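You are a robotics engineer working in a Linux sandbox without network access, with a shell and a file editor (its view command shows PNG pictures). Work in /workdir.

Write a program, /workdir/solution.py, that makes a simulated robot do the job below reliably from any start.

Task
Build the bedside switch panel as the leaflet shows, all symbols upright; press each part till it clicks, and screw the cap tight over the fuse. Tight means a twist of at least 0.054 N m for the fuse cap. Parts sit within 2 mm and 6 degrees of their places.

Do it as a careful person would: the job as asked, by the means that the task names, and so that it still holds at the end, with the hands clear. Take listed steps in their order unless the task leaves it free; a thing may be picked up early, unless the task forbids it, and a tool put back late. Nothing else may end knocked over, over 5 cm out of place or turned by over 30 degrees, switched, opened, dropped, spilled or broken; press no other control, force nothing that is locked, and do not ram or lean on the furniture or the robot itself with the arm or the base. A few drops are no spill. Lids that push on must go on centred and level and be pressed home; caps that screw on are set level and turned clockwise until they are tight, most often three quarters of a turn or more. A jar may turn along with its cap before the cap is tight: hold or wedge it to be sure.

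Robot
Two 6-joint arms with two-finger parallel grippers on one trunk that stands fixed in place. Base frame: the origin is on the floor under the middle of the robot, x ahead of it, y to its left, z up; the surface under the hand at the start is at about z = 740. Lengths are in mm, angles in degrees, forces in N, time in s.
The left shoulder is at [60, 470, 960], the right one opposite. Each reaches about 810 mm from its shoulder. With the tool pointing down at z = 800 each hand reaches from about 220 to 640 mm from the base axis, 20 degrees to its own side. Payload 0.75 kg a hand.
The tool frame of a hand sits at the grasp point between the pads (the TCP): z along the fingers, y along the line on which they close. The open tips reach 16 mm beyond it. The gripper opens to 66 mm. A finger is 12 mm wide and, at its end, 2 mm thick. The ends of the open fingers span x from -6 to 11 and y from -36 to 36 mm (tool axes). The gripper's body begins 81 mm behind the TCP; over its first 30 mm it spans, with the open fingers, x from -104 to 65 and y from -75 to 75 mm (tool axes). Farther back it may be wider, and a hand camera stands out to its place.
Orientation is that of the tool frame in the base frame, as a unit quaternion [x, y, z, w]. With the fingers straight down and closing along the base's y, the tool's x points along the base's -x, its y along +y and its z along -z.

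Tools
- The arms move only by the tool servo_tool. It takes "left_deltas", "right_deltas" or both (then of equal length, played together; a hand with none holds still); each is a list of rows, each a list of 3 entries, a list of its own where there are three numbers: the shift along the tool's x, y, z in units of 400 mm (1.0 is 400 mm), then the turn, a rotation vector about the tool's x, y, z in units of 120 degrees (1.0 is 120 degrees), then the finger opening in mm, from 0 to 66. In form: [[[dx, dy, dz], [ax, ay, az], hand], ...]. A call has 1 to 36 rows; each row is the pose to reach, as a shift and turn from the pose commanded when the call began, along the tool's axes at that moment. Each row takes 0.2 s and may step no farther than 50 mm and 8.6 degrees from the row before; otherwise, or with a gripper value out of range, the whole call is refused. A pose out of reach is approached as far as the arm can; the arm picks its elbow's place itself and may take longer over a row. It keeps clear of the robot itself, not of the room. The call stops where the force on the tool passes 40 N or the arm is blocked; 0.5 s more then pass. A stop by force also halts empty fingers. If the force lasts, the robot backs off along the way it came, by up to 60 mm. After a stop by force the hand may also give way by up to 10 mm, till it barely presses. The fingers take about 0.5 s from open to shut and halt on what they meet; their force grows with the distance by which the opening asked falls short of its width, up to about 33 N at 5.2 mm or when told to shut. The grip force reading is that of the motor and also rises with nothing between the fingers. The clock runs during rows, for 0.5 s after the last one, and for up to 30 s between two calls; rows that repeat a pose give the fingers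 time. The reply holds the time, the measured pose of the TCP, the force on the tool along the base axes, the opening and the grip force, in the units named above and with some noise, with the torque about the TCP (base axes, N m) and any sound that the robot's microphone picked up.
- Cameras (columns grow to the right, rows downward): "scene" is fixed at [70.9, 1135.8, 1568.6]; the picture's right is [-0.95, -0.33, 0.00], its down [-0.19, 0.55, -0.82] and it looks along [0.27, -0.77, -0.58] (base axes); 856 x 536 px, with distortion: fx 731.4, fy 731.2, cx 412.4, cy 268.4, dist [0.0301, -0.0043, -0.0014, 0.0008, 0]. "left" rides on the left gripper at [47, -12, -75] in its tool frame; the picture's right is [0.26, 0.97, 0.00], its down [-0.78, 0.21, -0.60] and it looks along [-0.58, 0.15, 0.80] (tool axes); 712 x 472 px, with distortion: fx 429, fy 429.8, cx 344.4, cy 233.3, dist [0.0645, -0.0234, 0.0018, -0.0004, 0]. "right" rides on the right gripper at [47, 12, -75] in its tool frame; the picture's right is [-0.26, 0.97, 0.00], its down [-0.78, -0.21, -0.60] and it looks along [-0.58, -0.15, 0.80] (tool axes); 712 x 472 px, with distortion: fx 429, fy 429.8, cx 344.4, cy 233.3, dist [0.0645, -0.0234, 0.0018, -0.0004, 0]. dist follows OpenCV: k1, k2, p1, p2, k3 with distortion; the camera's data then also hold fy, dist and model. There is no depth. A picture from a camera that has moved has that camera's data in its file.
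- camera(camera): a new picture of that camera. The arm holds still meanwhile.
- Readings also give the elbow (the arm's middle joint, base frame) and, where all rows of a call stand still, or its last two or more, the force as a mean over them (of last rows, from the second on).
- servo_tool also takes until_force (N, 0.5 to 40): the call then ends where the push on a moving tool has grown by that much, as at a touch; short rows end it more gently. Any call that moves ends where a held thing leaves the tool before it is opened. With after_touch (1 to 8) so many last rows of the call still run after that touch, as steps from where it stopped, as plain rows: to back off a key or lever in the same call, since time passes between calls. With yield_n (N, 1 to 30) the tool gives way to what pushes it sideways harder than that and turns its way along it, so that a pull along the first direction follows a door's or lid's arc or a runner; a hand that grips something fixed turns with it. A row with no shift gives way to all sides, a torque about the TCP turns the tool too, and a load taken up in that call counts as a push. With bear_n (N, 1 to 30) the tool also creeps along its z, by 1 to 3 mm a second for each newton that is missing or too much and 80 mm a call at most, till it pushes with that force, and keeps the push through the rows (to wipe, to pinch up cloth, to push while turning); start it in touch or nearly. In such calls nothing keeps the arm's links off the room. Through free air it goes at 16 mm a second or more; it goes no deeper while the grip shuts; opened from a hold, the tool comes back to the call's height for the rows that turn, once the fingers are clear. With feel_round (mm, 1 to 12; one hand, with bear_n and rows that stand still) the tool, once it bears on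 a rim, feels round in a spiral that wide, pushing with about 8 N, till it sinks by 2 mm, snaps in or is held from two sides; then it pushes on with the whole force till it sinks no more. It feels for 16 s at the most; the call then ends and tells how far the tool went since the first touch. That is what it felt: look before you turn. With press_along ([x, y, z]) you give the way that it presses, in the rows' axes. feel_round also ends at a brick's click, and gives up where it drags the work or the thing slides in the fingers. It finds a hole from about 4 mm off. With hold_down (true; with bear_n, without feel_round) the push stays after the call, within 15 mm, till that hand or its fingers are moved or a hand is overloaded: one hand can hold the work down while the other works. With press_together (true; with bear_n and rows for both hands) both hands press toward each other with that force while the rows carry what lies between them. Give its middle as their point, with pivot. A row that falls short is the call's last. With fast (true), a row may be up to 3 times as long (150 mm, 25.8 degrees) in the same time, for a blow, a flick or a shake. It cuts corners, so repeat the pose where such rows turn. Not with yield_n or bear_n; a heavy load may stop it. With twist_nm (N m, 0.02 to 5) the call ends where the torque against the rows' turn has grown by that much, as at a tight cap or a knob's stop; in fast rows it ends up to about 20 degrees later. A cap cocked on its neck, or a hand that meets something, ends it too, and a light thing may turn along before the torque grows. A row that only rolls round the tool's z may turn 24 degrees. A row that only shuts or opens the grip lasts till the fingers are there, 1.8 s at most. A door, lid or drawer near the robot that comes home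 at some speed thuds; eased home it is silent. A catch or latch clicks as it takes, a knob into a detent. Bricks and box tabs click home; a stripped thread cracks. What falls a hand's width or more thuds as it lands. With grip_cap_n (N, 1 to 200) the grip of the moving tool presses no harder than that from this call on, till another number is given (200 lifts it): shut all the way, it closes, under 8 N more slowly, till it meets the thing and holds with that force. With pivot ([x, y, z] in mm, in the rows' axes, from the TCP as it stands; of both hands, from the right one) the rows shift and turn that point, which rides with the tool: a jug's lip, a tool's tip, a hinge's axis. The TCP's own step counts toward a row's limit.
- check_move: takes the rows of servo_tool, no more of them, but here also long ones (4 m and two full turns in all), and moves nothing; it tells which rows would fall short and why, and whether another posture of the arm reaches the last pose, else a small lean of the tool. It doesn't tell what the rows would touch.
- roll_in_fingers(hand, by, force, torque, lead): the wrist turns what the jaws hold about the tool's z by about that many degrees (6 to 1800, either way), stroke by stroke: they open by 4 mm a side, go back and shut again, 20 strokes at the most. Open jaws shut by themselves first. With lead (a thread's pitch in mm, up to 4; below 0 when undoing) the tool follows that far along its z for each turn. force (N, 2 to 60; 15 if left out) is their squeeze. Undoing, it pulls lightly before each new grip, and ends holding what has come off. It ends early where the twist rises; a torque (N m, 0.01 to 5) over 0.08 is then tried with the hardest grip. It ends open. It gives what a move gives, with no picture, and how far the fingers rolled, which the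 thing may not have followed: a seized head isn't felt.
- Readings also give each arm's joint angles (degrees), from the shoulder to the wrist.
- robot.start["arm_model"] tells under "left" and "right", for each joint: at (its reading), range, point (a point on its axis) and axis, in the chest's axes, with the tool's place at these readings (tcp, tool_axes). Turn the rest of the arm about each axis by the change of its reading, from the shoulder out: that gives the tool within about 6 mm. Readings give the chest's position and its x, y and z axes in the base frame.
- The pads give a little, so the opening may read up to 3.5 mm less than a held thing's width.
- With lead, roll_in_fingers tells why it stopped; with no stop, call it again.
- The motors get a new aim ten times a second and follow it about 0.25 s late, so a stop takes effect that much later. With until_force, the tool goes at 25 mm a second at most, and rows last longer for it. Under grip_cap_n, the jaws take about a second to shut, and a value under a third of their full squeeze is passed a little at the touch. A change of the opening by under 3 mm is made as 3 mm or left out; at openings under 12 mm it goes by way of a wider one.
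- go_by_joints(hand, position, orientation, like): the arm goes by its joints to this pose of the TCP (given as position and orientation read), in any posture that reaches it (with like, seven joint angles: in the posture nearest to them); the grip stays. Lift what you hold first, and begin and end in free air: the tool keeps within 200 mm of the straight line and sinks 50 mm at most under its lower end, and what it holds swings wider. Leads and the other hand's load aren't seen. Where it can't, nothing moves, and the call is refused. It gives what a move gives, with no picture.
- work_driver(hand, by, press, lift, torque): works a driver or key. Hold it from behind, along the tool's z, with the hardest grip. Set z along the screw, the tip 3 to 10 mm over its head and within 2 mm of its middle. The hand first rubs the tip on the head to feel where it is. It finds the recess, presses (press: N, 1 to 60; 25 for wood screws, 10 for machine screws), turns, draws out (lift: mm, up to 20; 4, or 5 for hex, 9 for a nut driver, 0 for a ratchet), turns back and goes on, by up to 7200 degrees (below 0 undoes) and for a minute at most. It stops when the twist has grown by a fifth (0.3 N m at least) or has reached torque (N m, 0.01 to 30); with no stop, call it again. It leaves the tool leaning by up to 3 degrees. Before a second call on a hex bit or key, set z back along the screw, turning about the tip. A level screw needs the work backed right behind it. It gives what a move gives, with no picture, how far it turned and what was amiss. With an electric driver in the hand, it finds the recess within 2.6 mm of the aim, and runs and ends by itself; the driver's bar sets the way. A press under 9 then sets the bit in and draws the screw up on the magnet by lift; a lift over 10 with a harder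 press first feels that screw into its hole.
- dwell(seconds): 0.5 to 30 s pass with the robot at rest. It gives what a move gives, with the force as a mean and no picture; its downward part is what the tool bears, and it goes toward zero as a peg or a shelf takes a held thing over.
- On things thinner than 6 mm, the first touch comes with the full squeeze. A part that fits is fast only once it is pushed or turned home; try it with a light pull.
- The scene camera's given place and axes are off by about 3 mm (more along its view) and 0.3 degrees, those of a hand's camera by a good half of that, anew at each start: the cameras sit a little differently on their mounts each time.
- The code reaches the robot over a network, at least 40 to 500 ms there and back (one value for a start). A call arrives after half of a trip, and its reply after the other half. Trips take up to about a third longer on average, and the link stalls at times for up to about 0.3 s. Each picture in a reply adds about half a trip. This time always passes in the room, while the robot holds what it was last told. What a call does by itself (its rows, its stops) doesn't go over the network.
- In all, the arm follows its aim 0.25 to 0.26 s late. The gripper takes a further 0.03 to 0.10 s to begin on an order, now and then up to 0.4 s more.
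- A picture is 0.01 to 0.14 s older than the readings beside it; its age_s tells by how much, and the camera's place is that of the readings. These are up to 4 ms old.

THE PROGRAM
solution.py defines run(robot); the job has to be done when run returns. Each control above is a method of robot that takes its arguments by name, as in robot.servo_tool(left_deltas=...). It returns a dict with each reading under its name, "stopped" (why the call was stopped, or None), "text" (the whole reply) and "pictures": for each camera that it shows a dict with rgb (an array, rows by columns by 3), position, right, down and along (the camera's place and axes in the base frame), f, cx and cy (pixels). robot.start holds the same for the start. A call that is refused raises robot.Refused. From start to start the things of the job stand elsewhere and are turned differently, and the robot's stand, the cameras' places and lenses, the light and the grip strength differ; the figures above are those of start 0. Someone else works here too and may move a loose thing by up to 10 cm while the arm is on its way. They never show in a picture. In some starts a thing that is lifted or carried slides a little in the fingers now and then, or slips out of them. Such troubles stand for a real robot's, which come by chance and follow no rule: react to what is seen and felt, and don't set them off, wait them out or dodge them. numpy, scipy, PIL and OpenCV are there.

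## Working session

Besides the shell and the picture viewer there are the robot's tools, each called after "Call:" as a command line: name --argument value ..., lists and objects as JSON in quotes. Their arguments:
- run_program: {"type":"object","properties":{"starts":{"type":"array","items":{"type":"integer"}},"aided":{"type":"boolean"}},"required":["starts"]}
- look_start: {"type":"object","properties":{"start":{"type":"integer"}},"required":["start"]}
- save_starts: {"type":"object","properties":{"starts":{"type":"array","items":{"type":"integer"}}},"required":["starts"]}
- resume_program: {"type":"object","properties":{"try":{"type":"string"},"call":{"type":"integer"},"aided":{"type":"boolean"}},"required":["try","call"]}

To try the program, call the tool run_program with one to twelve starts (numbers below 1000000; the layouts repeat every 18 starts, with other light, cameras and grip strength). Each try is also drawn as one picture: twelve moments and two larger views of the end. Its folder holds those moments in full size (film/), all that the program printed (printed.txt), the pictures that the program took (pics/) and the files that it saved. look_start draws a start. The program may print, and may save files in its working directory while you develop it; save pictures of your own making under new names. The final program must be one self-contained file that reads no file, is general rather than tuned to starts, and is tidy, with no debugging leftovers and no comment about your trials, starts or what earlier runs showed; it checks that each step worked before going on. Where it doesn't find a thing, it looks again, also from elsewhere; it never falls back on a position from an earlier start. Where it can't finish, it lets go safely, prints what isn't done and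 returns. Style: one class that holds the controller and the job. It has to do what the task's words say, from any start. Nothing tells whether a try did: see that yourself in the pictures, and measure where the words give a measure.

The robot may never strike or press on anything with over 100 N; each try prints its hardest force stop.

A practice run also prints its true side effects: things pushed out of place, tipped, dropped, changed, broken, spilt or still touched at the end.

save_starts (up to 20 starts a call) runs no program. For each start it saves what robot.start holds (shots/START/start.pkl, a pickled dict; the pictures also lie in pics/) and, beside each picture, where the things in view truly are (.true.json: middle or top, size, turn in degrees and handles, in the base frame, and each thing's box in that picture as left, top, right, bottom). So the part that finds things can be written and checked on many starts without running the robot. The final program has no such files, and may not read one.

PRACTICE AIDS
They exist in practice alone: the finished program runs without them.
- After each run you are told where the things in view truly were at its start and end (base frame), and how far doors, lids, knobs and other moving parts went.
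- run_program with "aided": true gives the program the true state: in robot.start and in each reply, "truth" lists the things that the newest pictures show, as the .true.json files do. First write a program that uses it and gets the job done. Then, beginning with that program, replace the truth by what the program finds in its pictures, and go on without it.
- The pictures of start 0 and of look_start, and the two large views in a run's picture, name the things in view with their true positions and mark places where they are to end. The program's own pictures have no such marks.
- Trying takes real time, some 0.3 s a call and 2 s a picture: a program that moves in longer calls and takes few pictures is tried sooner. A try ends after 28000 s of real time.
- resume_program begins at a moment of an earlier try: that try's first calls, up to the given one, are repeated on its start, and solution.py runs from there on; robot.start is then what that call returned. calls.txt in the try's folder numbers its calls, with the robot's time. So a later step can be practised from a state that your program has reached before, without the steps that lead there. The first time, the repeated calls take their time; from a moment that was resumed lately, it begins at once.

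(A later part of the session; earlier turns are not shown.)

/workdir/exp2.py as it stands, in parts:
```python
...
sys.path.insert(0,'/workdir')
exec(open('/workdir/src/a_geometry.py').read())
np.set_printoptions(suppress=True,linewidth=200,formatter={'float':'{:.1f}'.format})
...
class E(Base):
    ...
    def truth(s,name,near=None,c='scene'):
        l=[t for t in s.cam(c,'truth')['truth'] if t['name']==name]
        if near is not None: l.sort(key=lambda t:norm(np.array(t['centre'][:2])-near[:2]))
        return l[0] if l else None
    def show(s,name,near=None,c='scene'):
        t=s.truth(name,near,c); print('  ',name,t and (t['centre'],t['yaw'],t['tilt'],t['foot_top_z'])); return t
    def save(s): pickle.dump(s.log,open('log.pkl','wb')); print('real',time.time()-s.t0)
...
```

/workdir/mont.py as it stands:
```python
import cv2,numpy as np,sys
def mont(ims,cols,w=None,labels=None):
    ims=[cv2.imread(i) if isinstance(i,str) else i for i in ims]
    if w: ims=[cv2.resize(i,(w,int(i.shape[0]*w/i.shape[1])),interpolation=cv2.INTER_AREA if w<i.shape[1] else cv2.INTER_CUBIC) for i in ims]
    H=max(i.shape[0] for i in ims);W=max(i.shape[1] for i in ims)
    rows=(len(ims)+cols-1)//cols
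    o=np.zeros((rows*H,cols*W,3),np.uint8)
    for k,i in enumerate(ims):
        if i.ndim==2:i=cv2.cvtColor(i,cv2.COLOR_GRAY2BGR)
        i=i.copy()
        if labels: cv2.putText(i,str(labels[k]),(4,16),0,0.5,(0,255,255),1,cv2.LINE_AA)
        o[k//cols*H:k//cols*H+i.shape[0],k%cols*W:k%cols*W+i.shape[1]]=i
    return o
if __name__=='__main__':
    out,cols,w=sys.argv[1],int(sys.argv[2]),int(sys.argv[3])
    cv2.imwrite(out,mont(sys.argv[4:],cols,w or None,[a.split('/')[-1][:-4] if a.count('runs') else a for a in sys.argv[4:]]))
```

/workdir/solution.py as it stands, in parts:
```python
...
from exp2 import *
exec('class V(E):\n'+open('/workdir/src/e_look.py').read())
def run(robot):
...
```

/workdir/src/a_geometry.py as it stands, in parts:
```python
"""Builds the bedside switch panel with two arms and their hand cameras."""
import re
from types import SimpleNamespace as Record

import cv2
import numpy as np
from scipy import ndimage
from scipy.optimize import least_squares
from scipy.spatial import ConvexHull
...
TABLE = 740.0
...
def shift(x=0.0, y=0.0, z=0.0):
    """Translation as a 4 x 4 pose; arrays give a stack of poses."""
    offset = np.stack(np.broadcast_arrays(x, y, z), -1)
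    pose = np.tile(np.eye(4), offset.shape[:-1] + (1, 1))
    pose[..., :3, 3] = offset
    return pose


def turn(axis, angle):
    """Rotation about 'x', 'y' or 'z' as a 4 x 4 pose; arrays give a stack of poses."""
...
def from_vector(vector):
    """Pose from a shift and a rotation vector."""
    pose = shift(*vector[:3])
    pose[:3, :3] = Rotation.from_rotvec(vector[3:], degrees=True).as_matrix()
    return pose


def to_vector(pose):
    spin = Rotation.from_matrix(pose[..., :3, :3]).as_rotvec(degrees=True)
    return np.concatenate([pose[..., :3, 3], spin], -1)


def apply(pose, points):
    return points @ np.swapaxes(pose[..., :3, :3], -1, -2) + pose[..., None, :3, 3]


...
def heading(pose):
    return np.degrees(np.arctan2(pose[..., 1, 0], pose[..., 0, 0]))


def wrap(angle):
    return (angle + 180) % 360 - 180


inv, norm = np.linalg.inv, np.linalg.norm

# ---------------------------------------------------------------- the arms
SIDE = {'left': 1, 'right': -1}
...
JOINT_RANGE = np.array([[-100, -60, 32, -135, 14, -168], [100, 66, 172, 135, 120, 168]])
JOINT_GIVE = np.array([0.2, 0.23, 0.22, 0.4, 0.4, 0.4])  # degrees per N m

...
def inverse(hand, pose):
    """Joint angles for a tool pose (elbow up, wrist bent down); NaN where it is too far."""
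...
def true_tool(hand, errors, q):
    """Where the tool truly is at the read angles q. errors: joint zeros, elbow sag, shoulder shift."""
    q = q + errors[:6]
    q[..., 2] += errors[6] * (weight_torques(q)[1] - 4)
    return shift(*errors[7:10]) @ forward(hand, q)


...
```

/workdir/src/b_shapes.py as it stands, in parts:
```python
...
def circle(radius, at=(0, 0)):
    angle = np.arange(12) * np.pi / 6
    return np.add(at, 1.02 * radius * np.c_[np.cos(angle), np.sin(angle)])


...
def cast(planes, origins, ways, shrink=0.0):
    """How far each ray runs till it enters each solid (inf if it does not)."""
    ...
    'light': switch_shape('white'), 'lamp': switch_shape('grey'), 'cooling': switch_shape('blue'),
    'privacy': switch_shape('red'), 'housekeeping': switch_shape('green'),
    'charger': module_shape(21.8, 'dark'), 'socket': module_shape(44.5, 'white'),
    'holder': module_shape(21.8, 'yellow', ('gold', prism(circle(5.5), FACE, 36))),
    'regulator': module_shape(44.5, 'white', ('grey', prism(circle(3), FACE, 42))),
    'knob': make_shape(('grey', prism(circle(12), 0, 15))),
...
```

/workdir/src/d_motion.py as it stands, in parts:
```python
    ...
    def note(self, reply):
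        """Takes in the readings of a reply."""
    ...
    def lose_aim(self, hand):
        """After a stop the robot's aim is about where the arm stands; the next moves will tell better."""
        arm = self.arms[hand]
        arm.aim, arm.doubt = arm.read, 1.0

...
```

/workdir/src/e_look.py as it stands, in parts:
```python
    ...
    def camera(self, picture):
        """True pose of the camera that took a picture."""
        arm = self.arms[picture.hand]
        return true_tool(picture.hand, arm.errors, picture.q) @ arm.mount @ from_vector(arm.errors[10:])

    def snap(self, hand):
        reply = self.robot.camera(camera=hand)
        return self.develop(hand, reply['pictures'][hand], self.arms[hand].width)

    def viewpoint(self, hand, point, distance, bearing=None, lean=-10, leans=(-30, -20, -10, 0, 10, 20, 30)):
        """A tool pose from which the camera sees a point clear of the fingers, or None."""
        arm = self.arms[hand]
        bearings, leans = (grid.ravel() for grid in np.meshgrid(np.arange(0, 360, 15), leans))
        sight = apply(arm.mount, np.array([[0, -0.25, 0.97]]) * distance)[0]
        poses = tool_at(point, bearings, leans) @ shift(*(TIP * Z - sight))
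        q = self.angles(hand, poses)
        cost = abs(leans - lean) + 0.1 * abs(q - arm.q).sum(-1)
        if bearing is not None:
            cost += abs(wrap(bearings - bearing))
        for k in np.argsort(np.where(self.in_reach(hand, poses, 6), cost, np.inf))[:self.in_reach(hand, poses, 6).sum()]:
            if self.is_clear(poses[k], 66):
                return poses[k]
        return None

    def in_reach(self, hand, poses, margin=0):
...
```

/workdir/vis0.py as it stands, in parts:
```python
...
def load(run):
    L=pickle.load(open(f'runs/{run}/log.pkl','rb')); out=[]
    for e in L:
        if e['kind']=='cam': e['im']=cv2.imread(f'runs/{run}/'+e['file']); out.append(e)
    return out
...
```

View /workdir/v/a.png

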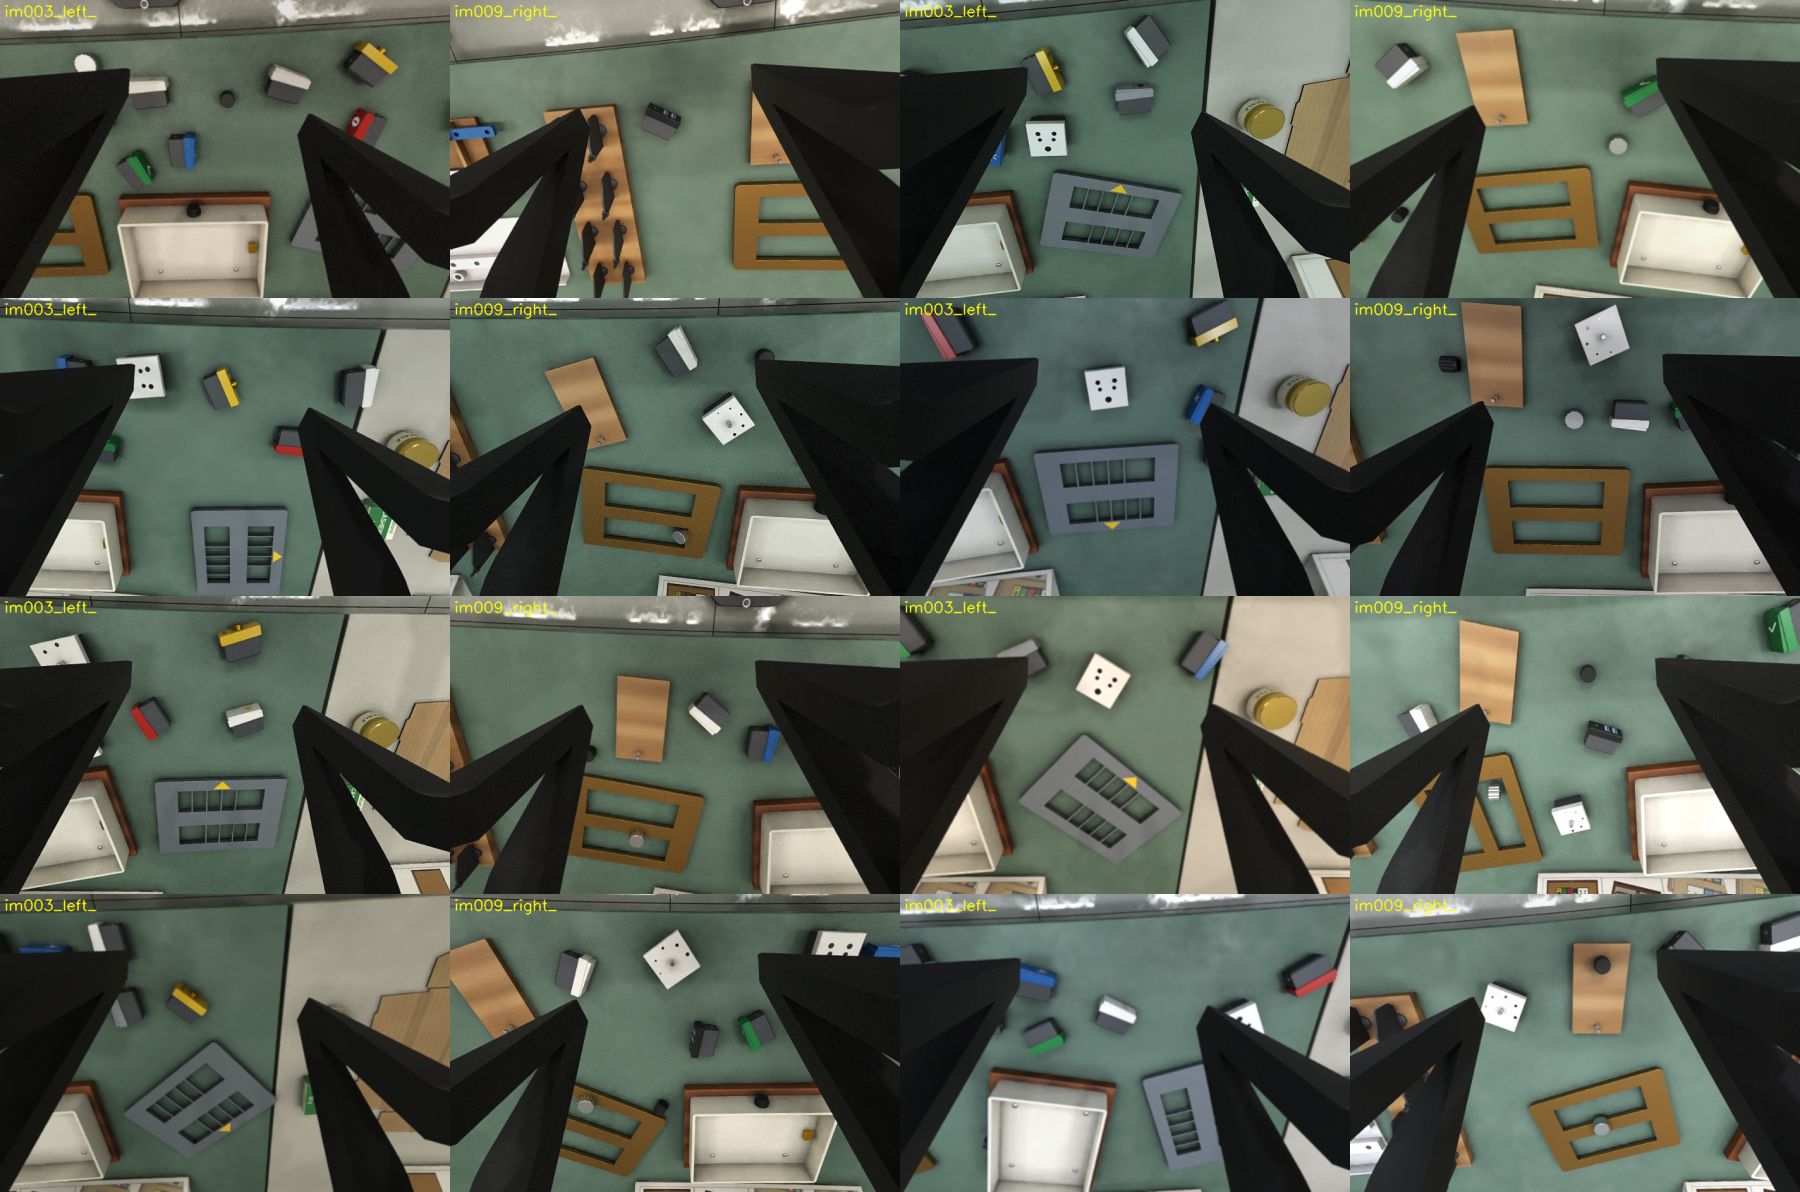

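```bash
cd /workdir && cat an3b.py && python3 -c "
import pickle,numpy as np
np.set_printoptions(precision=2,suppress=True)
print(pickle.load(open('cal10.pkl','rb')))"
```

```text
from fit0 import *
from scipy.optimize import least_squares
np.set_printoptions(suppress=True,linewidth=200)
L=load('004_start10')[:42]; MT=pickle.load(open('mount.pkl','rb'))
LOG=pickle.load(open('runs/004_start10/log.pkl','rb'))
MF=T(rz(-88),[496,383,740]);MB=T(rz(-92),[526,156,740]);MC=T(rz(-82),[515,-134,740])
Cs=pickle.load(open('C004.pkl','rb')); q=pickle.load(open('q.pkl','rb'))
q.update(bw=198,bh=148,wall=4,pt=15.6,ph=172,py=0,fl=19)
def grav(h,qq):
    s=SG[h]; R=rz(s*qq[0]); S=np.array([60,-s*470,960.]); ax=[None]*6; R=R@ry(qq[1]); a2=R[:,1]; E=S+R@[60,0,300]; R=R@ry(qq[2]-90); W=E+R@[300,0,0]; a4=s*R[:,0]; R=R@rx(s*qq[3]); a5=R[:,1]; R=R@ry(qq[4]); a6=s*R[:,0]; R=R@rx(s*qq[5])@RT
    G=W+R@[-15,0,85]; m=[(1.2,(S+E)/2),(1.2,(E+W)/2),(0.9,G)]
    tq=lambda a,o,ms:sum(np.cross((p-o)/1000,[0,0,-9.81*w])@a for w,p in ms)
    return np.array([0,tq(a2,S,m),tq(a2,E,m[1:]),tq(a4,W,m[2:]),tq(a5,W,m[2:]),tq(a6,W,m[2:])])
def fk2(h,qq,ln):
    s=SG[h]
    R=rz(s*qq[0])@ry(qq[1]); p=np.array([60,-s*470,960.])+R@[60,0,300+ln[0]]
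    R=R@ry(qq[2]-90); p=p+R@[300+ln[1],0,0]
    R=R@rx(s*qq[3])@ry(qq[4])@rx(s*qq[5])@RT
    return T(R,p+R[:,2]*199.8)
def fitk(h,ks,use,show=False):
    names=dict(off=6,mp=3,mr=3,comp=6,ln=2,bp=3,br=3,lag=6,obj=6)
    pri=dict(off=3,mp=2,mr=.2,comp=2,ln=3,bp=4,br=.5,lag=.5,obj=.5)
    def unpack(x):
        d={};i=0
        for n,c in names.items():
            if n in use: d[n]=x[i:i+c];i+=c
            else: d[n]=np.zeros(c)
        return d
    data=[]
    for k in ks:
        e=L[k]; qr=ik(h,campose(e['pic'])@inv(MT[h])); qc=ik(h,[x for x in LOG if x['kind']=='move' and x['r']['time_s']==e['r']['time_s']][0]['cmd'])
        data.append((k,qr,grav(h,qr),qc-qr))
    def cam(d,qr,g,lag): 
        S=T(p=[60,-SG[h]*470,960])
        return S@ex(np.r_[d['bp'],np.radians(d['br'])])@inv(S)@fk2(h,qr+d['off']+d['comp']*g+d['lag']*lag,d['ln'])@MT[h]@ex(np.r_[d['mp'],np.radians(d['mr'])])
    def res(x):
        d=unpack(x); r=[]
        for k,qr,g,lag in data:
            M=MF if k<14 else MB if k<28 else MC; o=d['obj'][3:] if 14<=k<28 else d['obj'][:3]
            D=inv(M@T(rz(o[2]),[o[0],o[1],0]))@cam(d,qr,g,lag)@inv(Cs[k])@M
            r+=[*D[:3,3],*rv(D[:3,:3])*3]
        return np.r_[r,np.concatenate([d[n]/pri[n]*.3 for n in names if n in use])]
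    s=least_squares(res,np.zeros(sum(names[n] for n in use)),loss='soft_l1'); r=s.fun[:6*len(ks)].reshape(-1,6)/[1,1,1,3,3,3]; d=unpack(s.x)
    print(h,use,'rms',np.round(np.sqrt((r**2).mean(0)),2)); print('   ',{n:np.round(d[n],2).tolist() for n in use})
    if show: print(np.round(r,2))
    return d

q.update(ft=10.6,ct=9.6)
for k in range(14): Cs[k]=T(p=[0,0,-.4])@Cs[k]
CF={'left':fitk('left',range(14),['off','mp','mr','comp','bp']),'right':fitk('right',range(28,41),['off','mp','mr','comp','bp'])}
pickle.dump(CF,open('cal10.pkl','wb'))
{'left': {'off': array([-0.83, -0.14,  0.44,  1.27,  2.5 , -0.52]), 'mp': array([-0.98, -0.08, -2.4 ]), 'mr': array([-0.12,  0.04,  0.04]), 'comp': array([-0.  ,  0.01, -0.09, -0.52, -0.21, -0.45]), 'ln': array([0., 0.]), 'bp': array([ 8.57, -2.1 ,  0.11]), 'br': array([0., 0., 0.]), 'lag': array([0., 0., 0., 0., 0., 0.]), 'obj': array([0., 0., 0., 0., 0., 0.])}, 'right': {'off': array([-1.24,  0.23,  0.31,  1.81, -3.72, -3.4 ]), 'mp': array([-1.5 ,  2.14, -1.77]), 'mr': array([-0.13,  0.03,  0.02]), 'comp': array([ 0.  , -0.01, -0.06,  0.04, -0.14, -0.03]), 'ln': array([0., 0.]), 'bp': array([-15.2 ,   1.51,   2.58]), 'br': array([0., 0., 0.]), 'lag': array([0., 0., 0., 0., 0., 0.]), 'obj': array([0., 0., 0., 0., 0., 0.])}}
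```

```bash
cd /workdir && cat > src/f_fit.py <<'E'
    # ------------------------------------------------------------ fitting shapes to edges

    def seen_edges(self, picture, camera, thing, pose, others):
        """Indices of the edge points of a thing that nothing known hides from the camera."""
        shape = SHAPES[thing.kind]
        ways = unit((inv(pose) @ camera)[:3, 3] - shape.points)
        facing = np.einsum('nfk,nk->nf', shape.faces, ways) > 0.03
        rounded = (shape.faces[:, 0] * shape.faces[:, 1]).sum(-1) > 0.6
        index = np.nonzero((~rounded | (facing[:, 0] != facing[:, 1]))
                           & shows(picture, project(picture, camera, apply(pose, shape.points))))[0]
        for kind, place in [(thing.kind, pose)] + [(other.kind, other.pose) for other in others]:
            move = inv(place) @ pose
            hits = cast(SHAPES[kind].planes, apply(move, shape.points[index]), ways[index] @ move[:3, :3].T, 0.15)
            index = index[np.isinf(hits).all(1)]
        return index

    def match_edges(self, picture, camera, shape, pose, index, reach):
        """For edge points: how a small move of the thing shifts each across its edge, how far off the picture has
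        that edge (pixels), and how distinct it is there."""
        points = apply(pose, shape.points[index])
        at = project(picture, camera, points)
        along = unit(project(picture, camera, points + 0.1 * shape.along[index] @ pose[:3, :3].T) - at)
        across = along @ [[0, 1], [-1, 0]]
        rates = np.stack([((project(picture, camera, points + 0.01 * axis) - at) * across).sum(-1) / 0.01
                          for axis in (X, Y, Z)], -1)
        rates = np.c_[rates, np.radians(np.cross(points - pose[:3, 3], rates))]
        steps = np.arange(-int(2.5 * reach) - 3, int(2.5 * reach) + 3.1, 0.5)
        profile = sum(sample(picture.rgb, at[:, None] + steps[:, None] * across[:, None] + k * along[:, None])
                      for k in (-2, 0, 2)) / 3
        slope = norm(profile[:, 2:] - profile[:, :-2], axis=-1)
        low, peak, high, steps = slope[:, :-2], slope[:, 1:-1], slope[:, 2:], steps[2:-2]
        merit = (peak > low) * (peak >= high) * peak / (peak + 8) * np.exp(-0.3 * (steps / reach) ** 2)
        best = np.arange(len(at)), merit.argmax(1)
        low, peak, high = low[best], peak[best], high[best]
        offset = steps[best[1]] + np.clip(0.25 * (low - high) / np.minimum(low - 2 * peak + high, -1e-6), -1, 1)
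        return rates, offset, (merit[best] > 0) * peak ** 2 / (peak ** 2 + 36)

    def fit(self, thing, pictures, freedom=FLAT, pose=None, others=(), reach=5.0):
        """Shifts and turns a thing's shape onto its edges in pictures. freedom: the spread allowed along and about
        x, y and z. Gives the pose, the share of edges met, their number and the fit's stiffness."""
        pose = start = thing.pose if pose is None else pose
        cameras, stiff = [self.camera(picture) for picture in pictures], np.diag(1 / np.square(freedom))
        for count, reach in enumerate(np.geomspace(reach, 1, 9)):
            if count % 4 == 0:
                seen = [self.seen_edges(p, c, thing, pose, others) for p, c in zip(pictures, cameras)]
            parts = [self.match_edges(p, c, SHAPES[thing.kind], pose, index, reach)
                     for p, c, index in zip(pictures, cameras, seen) if len(index)]
            if not parts:
                return Record(pose=start, share=0.0, count=0, stiff=stiff)
            rates, offset, weight = (np.concatenate(part) for part in zip(*parts))
            gone = np.r_[pose[:3, 3] - start[:3, 3], to_vector(pose @ inv(start))[3:]]
            step = np.zeros(6)
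            for _ in range(4):
                pull = rates.T * weight / (1 + ((offset - rates @ step) / (0.6 * reach)) ** 2) / (2 * reach ** 2)
                step = np.linalg.solve(pull @ rates + stiff, pull @ offset - stiff @ gone)
            pose = shift(*pose[:3, 3]) @ from_vector(step) @ shift(*-pose[:3, 3]) @ pose
        return Record(pose=pose, share=(weight * (abs(offset) < 1.2)).mean(), count=len(weight), stiff=pull @ rates)
E
cat > src/c_optics.py <<'E'
# ---------------------------------------------------------------- pictures

FINGER = [np.array([(-7, 0, 20), (10, 0, 20), (-7, 4, 20), (10, 4, 20), (-20, 0, -55), (26, 0, -42), (-20, 22, -55),
                    (26, 22, -40)]),
          np.array([(x, y, z) for x, z in ((10, -45), (28, -42), (35, -52), (33, -62), (15, -62)) for y in (0, 26)])]
FLAT, FREE = np.array([20, 20, 0.01, 0.01, 0.01, 20]), np.array([20.0] * 6)


def project(picture, camera, points):
    image = apply(inv(camera), points) @ picture.lens.T
    return image[..., :2] / np.maximum(image[..., 2:], 1)


def sample(image, pixels):
    pixels = np.float32(np.clip(pixels, -99, 9999))
    return cv2.remap(image, pixels[..., 0], pixels[..., 1], cv2.INTER_LINEAR)


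def shows(picture, pixels):
    return sample(picture.mask, pixels[None])[0] > 0.9


def blur(image, sigma):
    return cv2.GaussianBlur(image, (0, 0), sigma)

E
python3 - <<'E'
s=open('/workdir/src/a_geometry.py').read()
s=s.replace('''inv, norm = np.linalg.inv, np.linalg.norm
''','''def unit(vectors):
    return vectors / (norm(vectors, axis=-1, keepdims=True) + 1e-9)

''').replace('''import numpy as np
''','''import numpy as np
from numpy.linalg import inv, norm
''')
open('/workdir/src/a_geometry.py','w').write(s)
E
cat > off.py <<'E'
"offline helpers"
import sys,pickle,time,glob,json
import numpy as np
W='/workdir/'
def build(extra=''):
    fs=sorted(glob.glob(W+'src/*.py')); out=''
    for f in fs:
        t=open(f).read()
        if t.startswith('    #') and 'class PanelBuilder' not in out: out+='\nclass PanelBuilder:\n'
        out+=t
    return out
exec(compile(build(),'built','exec'))
open(W+'v/built.py','w').write(build())
np.set_printoptions(suppress=True,linewidth=200,precision=2)
from mont import mont
NAME={'switch panel base':'base','grid frame':'frame','cover plate':'cover','fuse block':'block','light switch':'light','lamp switch':'lamp','cooling switch':'cooling','privacy switch':'privacy','housekeeping switch':'housekeeping','charger module':'charger','socket module':'socket','fuse holder':'holder','fan regulator':'regulator','regulator knob':'knob','fuse cap':'cap','fuse':'fuse'}
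def pose_of(t):
    k=NAME[t['name']]; c=SHAPES[k].corners
    R=turn('z',t['yaw'])@turn('y',-t['tilt'])
    return shift(*t['centre'])@R@shift(z=-t['size'][2]/2) if t['tilt']>10 else shift(*t['centre'][:2],t['foot_top_z'][0])@R
def true_things(i):
    import truth as T
    ts=T.truth(i%18)
    for f in glob.glob(W+'runs/011_start%d/log.pkl'%(i%18)):
        for e in pickle.load(open(f,'rb')):
            for t in e['truth']:
                if not any(o['name']==t['name'] and norm(np.subtract(o['centre'],t['centre']))<15 for o in ts): ts.append(t)
    return [Record(kind=NAME[t['name']],pose=pose_of(t),t=t) for t in ts if t['name'] in NAME]
def draw(J,p,things,cam=None,s=1):
    cam=J.camera(p) if cam is None else cam
    im=cv2.resize(np.clip(p.rgb[...,::-1],0,255).astype(np.uint8),None,fx=s,fy=s,interpolation=cv2.INTER_CUBIC).copy()
    for t in things:
        i=J.seen_edges(p,cam,t,t.pose,[])
        for u in project(p,cam,apply(t.pose,SHAPES[t.kind].points[i])): cv2.circle(im,tuple(np.round(((u+.5)*s-.5)*16).astype(int)),10,(255,0,255),-1,cv2.LINE_AA,4)
    c,_=cv2.findContours(cv2.resize(p.mask,None,fx=s,fy=s).astype(np.uint8),cv2.RETR_LIST,cv2.CHAIN_APPROX_SIMPLE); cv2.drawContours(im,c,-1,(0,255,255))
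    return im
def survey(i,run='011'):
    start=pickle.load(open(W+f'shots/{i}/start.pkl','rb')); J=PanelBuilder(Record(start=start)); ps=[]
    for e in pickle.load(open(W+f'runs/{run}_start{i}/log.pkl','rb')):
        J.note(e['r']); ps.append(J.develop(e['h'],dict(e['pic'],rgb=cv2.imread(W+f'runs/{run}_start{i}/'+e['file'])[...,::-1])))
    return J,ps,start
E
cat > src/d_0init.py <<'E'

class PanelBuilder:
    """Controller and job."""

    def __init__(self, robot):
        self.robot, self.heard = robot, []
        self.arms = {hand: Record(errors=np.zeros(16), opening=66.0) for hand in SIDE}
        self.note(robot.start)
        for hand, arm in self.arms.items():
            arm.mount = inv(arm.read) @ given_camera(robot.start['pictures'][hand])
            self.lose_aim(hand)

E
cat >> src/c_optics.py <<'E'

def given_camera(shot):
    pose = shift(*shot['position'])
    pose[:3, :3] = Rotation.from_matrix(np.transpose([shot['right'], shot['down'], shot['along']])).as_matrix()
    return pose

E
python3 - <<'E'
s=open('/workdir/src/e_look.py').read()
s=s.replace('''    def snap(self, hand):
        reply = self.robot.camera(camera=hand)
        return self.develop(hand, reply['pictures'][hand], self.arms[hand].width)
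''','''    def snap(self, hand):
        return self.develop(hand, self.robot.camera(camera=hand)['pictures'][hand])

    def develop(self, hand, shot):
        """A picture freed of distortion, with a mask of what the fingers leave to be seen."""
        lens = np.array([[shot['f'], 0, shot['cx']], [0, shot['fy'], shot['cy']], [0, 0, 1]])
        rgb = cv2.undistort(np.float32(shot['rgb']) + 1, lens, np.array(shot['dist']))
        picture = Record(hand=hand, lens=lens, rgb=blur(rgb, 0.6), given=given_camera(shot))
        mask = np.float32(rgb[..., 0] > 0.99)
        if hand in self.arms:
            arm = self.arms[hand]
            picture.q = inverse(hand, picture.given @ inv(arm.mount))
            for solid, side in product(FINGER, (-1, 1)):
                corners = project(picture, arm.mount @ from_vector(arm.errors[10:]),
                                  (solid + (arm.width / 2 - 1.5) * Y) * [1, side, 1])
                cv2.fillConvexPoly(mask, cv2.convexHull(np.int32(corners)), 0)
        picture.mask = cv2.erode(mask, np.ones((9, 9)), borderValue=0)
        return picture
''').replace('''        arm = self.arms[picture.hand]
        return true_tool(''','''        if picture.hand not in self.arms:
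            return picture.given
        arm = self.arms[picture.hand]
        return true_tool(''')
open('/workdir/src/e_look.py','w').write(s)
s=open('/workdir/src/a_geometry.py').read()
s=s.replace("import re\n","import re\nfrom itertools import product\n"); open('/workdir/src/a_geometry.py','w').write(s)
E
cat > t.py <<'E'
from off import *
ims=[]
for i in (1,2,3,4,6,7):
    J,ps,st=survey(i); T=true_things(i)
    ims+=[draw(J,ps[2],T),draw(J,ps[8],T)]
cv2.imwrite('v/a.png',mont(ims,3,600))
E
python3 t.py
```

```text
(no output)
```

View /workdir/v/a.png

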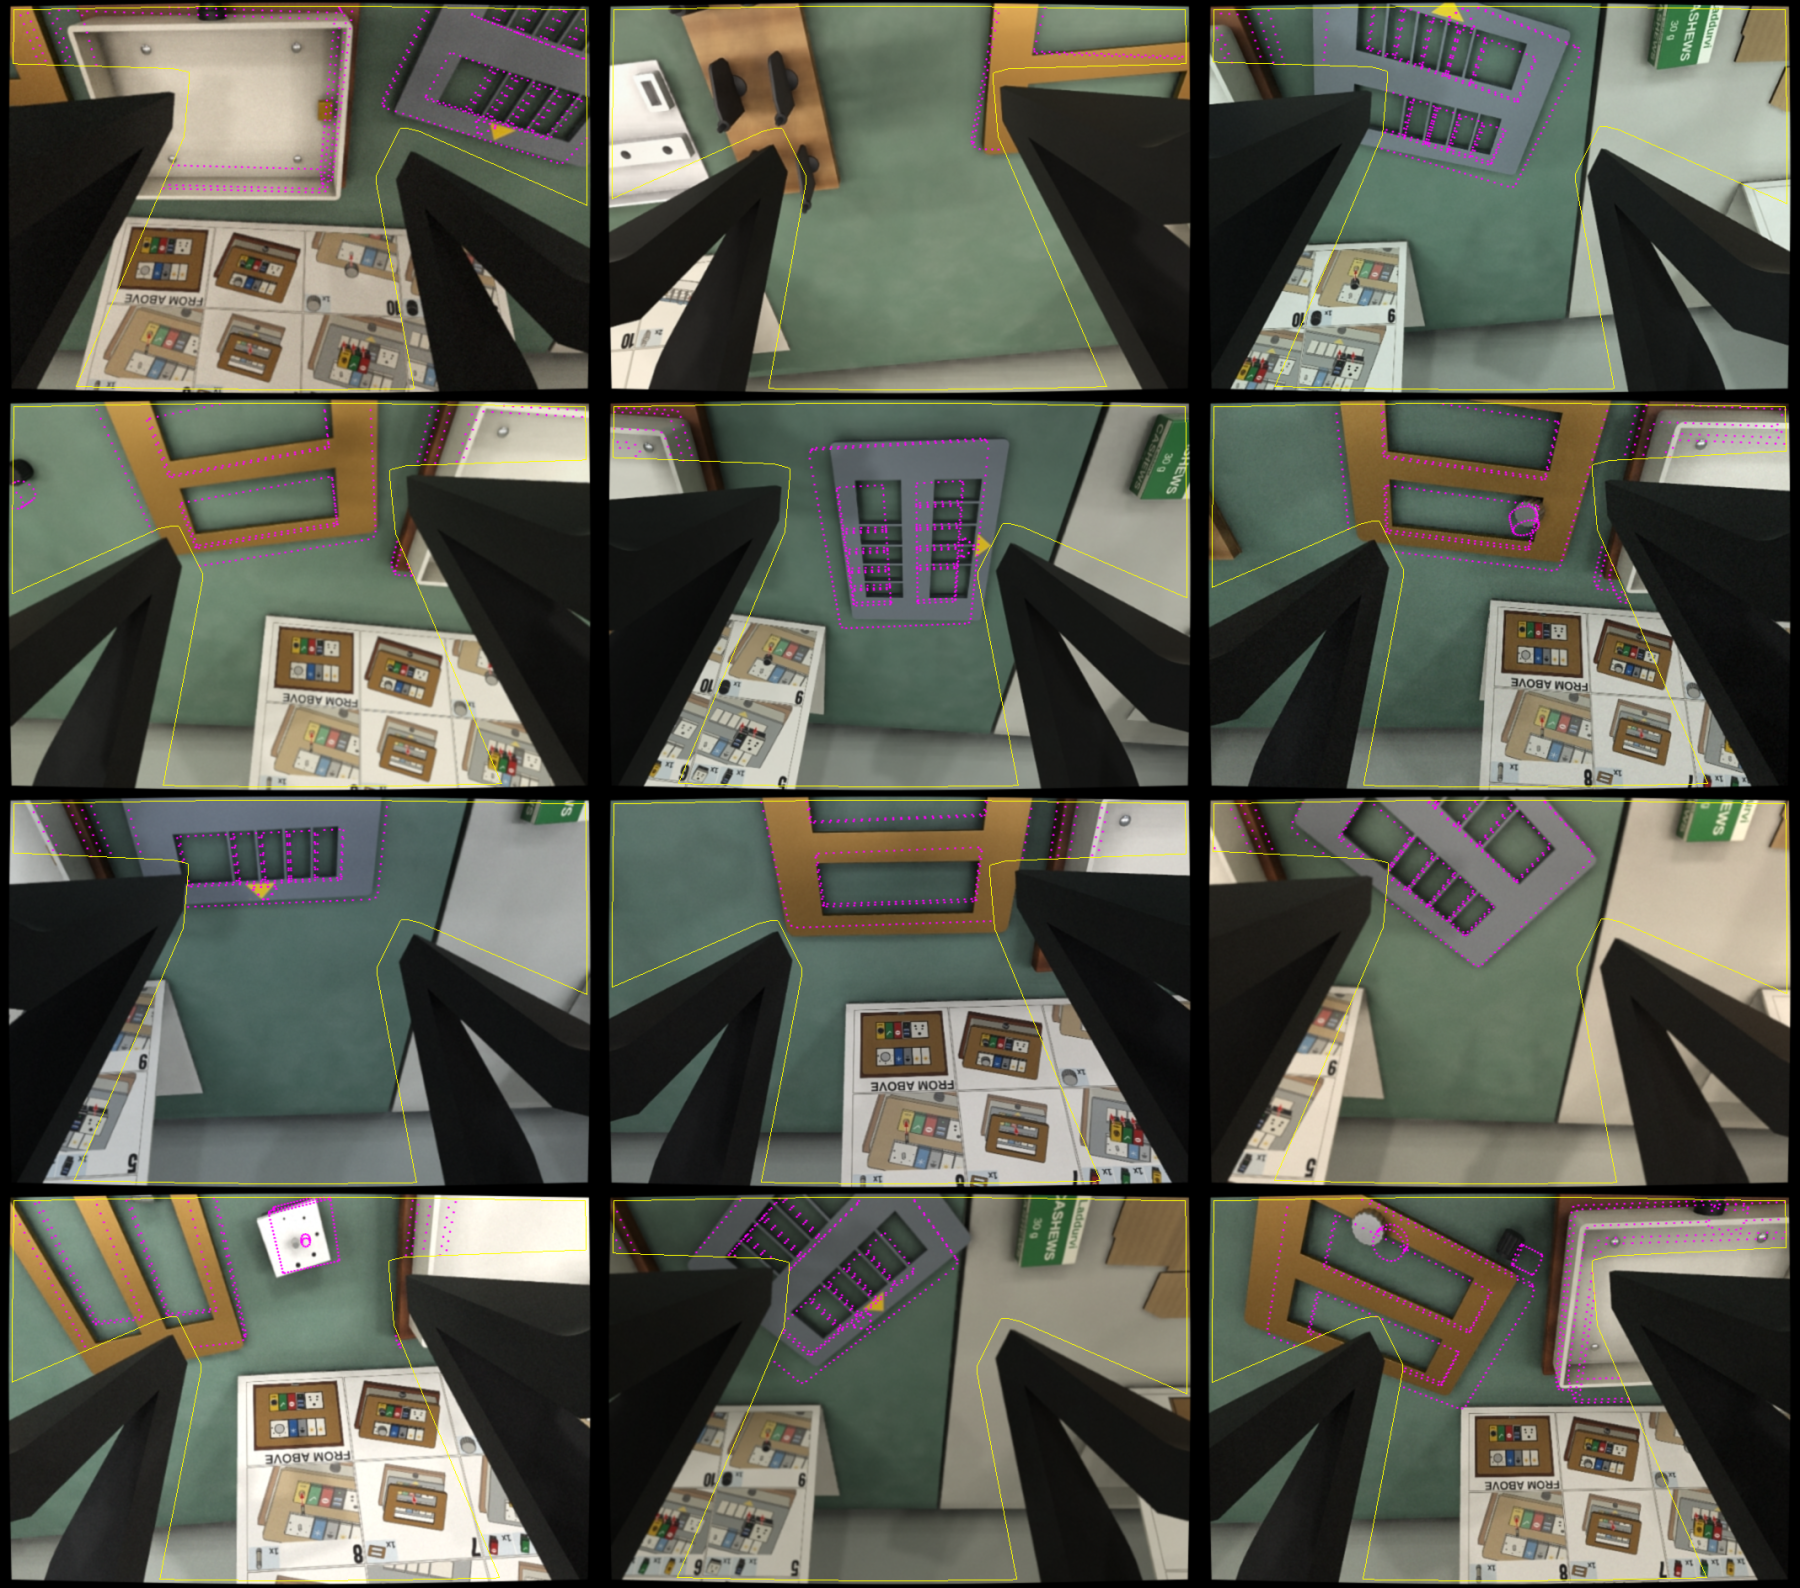

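```bash
cd /workdir && cat > src/g_calibrate.py <<'E'
    # ------------------------------------------------------------ calibration

    def sight(self, picture, thing, pose):
        """How a big part lies before a camera, if its edges show that well."""
        fit = self.fit(thing, [picture], FREE, pose, reach=7)
        fit = self.fit(thing, [picture], FREE, fit.pose, reach=2.5)
        if fit.share < 0.5 or fit.count < 0.2 * len(SHAPES[thing.kind].points):
            return []
        spread = 4 * inv(fit.stiff + 1e-3 * np.eye(6)) + np.diag([0.3] * 3 + [0.07] * 3) ** 2
        return [Record(picture=picture, thing=thing, seen=inv(self.camera(picture)) @ fit.pose,
                       weight=inv(np.linalg.cholesky(spread)), share=fit.share)]

    def calibrate(self, sightings):
        """Sets the arms' errors and the big parts' places so that the sightings agree. Gives each one's misfit."""
        things = list({sighting.thing.kind: sighting.thing for sighting in sightings}.values())

        def misfits(values):
            for arm, errors in zip(self.arms.values(), values[:32].reshape(2, 16)):
                arm.errors = errors * ERROR_SPREAD
            for thing, (x, y, yaw) in zip(things, values[32:].reshape(-1, 3)):
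                thing.pose = shift(x, y, TABLE) @ turn('z', yaw)
            seen = np.array([self.camera(s.picture) @ s.seen for s in sightings])
            held = np.array([s.thing.pose for s in sightings])
            gaps = np.c_[(seen - held)[:, :3, 3], to_vector(seen @ inv(held))[:, 3:]]
            gaps = np.einsum('nij,nj->ni', [s.weight for s in sightings], gaps)
            sizes = norm(gaps, axis=1, keepdims=True) + 1e-6
            return np.r_[(gaps * np.sqrt(np.log1p((sizes / limit) ** 2)) * limit / sizes).ravel(), values[:32]]

        values = np.concatenate([arm.errors / ERROR_SPREAD for arm in self.arms.values()]
                                + [[*thing.pose[:2, 3], heading(thing.pose)] for thing in things])
        for limit in (30, 4):
            values = least_squares(misfits, values, method='lm', ftol=1e-3).x
        return norm(misfits(values)[:-32].reshape(-1, 6), axis=1)

E
python3 - <<'E'
s=open('/workdir/src/a_geometry.py').read()
s=s.replace('''JOINT_GIVE =''','''ERROR_SPREAD = np.array([1, 0.7, 0.7, 3, 3, 3, 0.1, 10, 6, 3, 2, 2, 2, 0.2, 0.2, 0.2])
JOINT_GIVE ='''); open('/workdir/src/a_geometry.py','w').write(s)
E
cat > t.py <<'E'
from off import *
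for i in range(9):
    t0=time.time(); J,ps,st=survey(i); T=true_things(i); big=[t for t in T if t.kind in('base','frame','cover')]; P0=[t.pose for t in big]
    for rnd in range(3):
        S=[]
        for p in ps:
            for t,p0 in zip(big,P0):
                if len(J.seen_edges(p,J.camera(p),t,t.pose,[]))<.2*len(SHAPES[t.kind].points): continue
                f=max([J.fit(t,[p],FLAT,shift(a,b)@t.pose,reach=8) for a in(-12,0,12) for b in (-12,0,12)],key=lambda f:f.share).pose if rnd==0 else t.pose
                S+=J.sight(p,t,f)
        m=J.calibrate(S)
    print(i,' '.join('%s%s %.2f/%.1f'%(s.picture.hand[0],s.thing.kind[0],s.share,x) for s,x in zip(S,m)),'%.0fs'%(time.time()-t0))
    print('   ',[(t.pose[:2,3]-p0[:2,3]).round(1).tolist()+[round(float(wrap(heading(t.pose)-heading(p0))),1)] for t,p0 in zip(big,P0)])
    pickle.dump(({h:a.errors for h,a in J.arms.items()},[(t.kind,t.pose) for t in big]),open(f'v/cal{i}.pkl','wb'))
E
python3 t.py
```

```text
0 lc 0.80/0.9 lb 0.93/1.1 lb 0.83/0.6 lf 0.73/0.4 lb 0.85/0.9 lf 0.80/0.6 lf 0.88/0.6 lf 0.87/0.3 rb 0.85/1.0 rf 0.71/0.8 rb 0.92/1.0 rc 0.84/0.6 rc 0.86/0.5 rc 0.83/0.4 10s
    [[-5.0, -1.1, -0.2], [-3.5, -1.1, 0.0], [-4.6, -1.4, 0.0]]
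1 lc 0.77/0.8 lc 0.79/0.8 lb 0.93/0.8 lf 0.81/0.7 lb 0.90/1.1 lf 0.77/0.7 lf 0.86/0.7 rb 0.51/5.3 rf 0.55/3.5 rc 0.83/3.9 rc 0.52/7.5 9s
    [[8.8, 12.8, 2.5], [-1.5, 11.6, 2.1], [18.8, 12.0, 2.2]]
2 lb 0.88/1.4 lf 0.85/0.8 lc 0.83/1.2 lb 0.90/1.4 lf 0.82/0.5 lf 0.84/1.0 lb 0.94/1.6 lf 0.86/1.1 rf 0.66/0.8 rb 0.84/1.3 rc 0.83/0.8 rb 0.95/1.2 rc 0.79/0.7 7s
    [[5.4, 0.6, 0.8], [4.2, 1.4, 0.3], [6.0, 0.5, 0.4]]
3 lb 0.85/1.5 lc 0.87/0.6 lb 0.89/1.6 lf 0.65/5.4 lf 0.82/1.0 lb 0.95/1.4 lf 0.90/0.6 rb 0.85/1.0 rf 0.81/1.0 rb 0.92/1.0 rc 0.80/0.5 rb 0.94/1.7 rc 0.88/0.8 10s
    [[6.5, -7.6, -0.7], [9.7, -6.7, -0.9], [3.4, -8.2, -1.1]]
4 lb 0.86/1.6 lf 0.86/0.5 lc 0.79/0.6 lb 0.88/1.0 lf 0.84/0.6 lf 0.88/0.6 lb 0.94/1.3 lf 0.81/0.5 rb 0.86/1.7 rf 0.79/1.2 rb 0.93/1.9 rc 0.84/1.0 rb 0.93/1.1 rc 0.85/1.4 8s
    [[-3.9, 3.2, -0.1], [-5.0, 3.5, -0.0], [-3.0, 2.5, 0.6]]
5 lb 0.89/1.3 lc 0.85/0.7 lb 0.90/0.7 lf 0.82/0.4 lf 0.85/0.7 lb 0.95/1.4 lf 0.86/1.0 rb 0.76/3.9 rf 0.76/1.7 rb 0.88/2.8 rc 0.84/1.4 rb 0.89/1.7 rc 0.83/2.0 8s
    [[-1.8, 4.3, 0.2], [-4.4, 4.9, 0.8], [0.7, 3.7, 0.7]]
6 lb 0.88/1.9 lc 0.77/0.6 lb 0.88/1.3 lf 0.79/0.4 lf 0.80/0.7 lf 0.71/1.2 rb 0.92/1.3 rf 0.90/0.5 rb 0.90/0.5 rc 0.87/0.6 rb 0.89/1.1 rc 0.90/0.3 rc 0.94/0.4 7s
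    [[3.5, 2.8, 0.1], [3.2, 2.6, -0.2], [3.9, 1.9, 0.1]]
7 lb 0.57/4.3 lb 0.64/3.5 lf 0.74/1.5 lf 0.78/1.1 lf 0.67/1.2 rf 0.62/4.0 rb 0.87/5.3 rb 0.90/1.6 rc 0.77/0.7 rb 0.91/1.3 rc 0.86/0.7 rc 0.84/0.8 9s
    [[16.9, -9.9, -0.3], [10.0, 11.8, 1.5], [15.7, -10.9, -0.4]]
8 lc 0.76/1.6 lb 0.88/1.2 lb 0.87/1.7 lf 0.76/1.1 lb 0.92/1.1 lf 0.74/0.6 lf 0.59/1.6 lf 0.88/1.0 rb 0.88/1.8 rf 0.77/0.5 rb 0.89/1.8 rc 0.80/0.8 rc 0.81/1.0 rc 0.88/1.5 9s
    [[3.7, 6.0, 0.3], [2.4, 6.1, 0.3], [6.0, 6.2, 0.4]]
```

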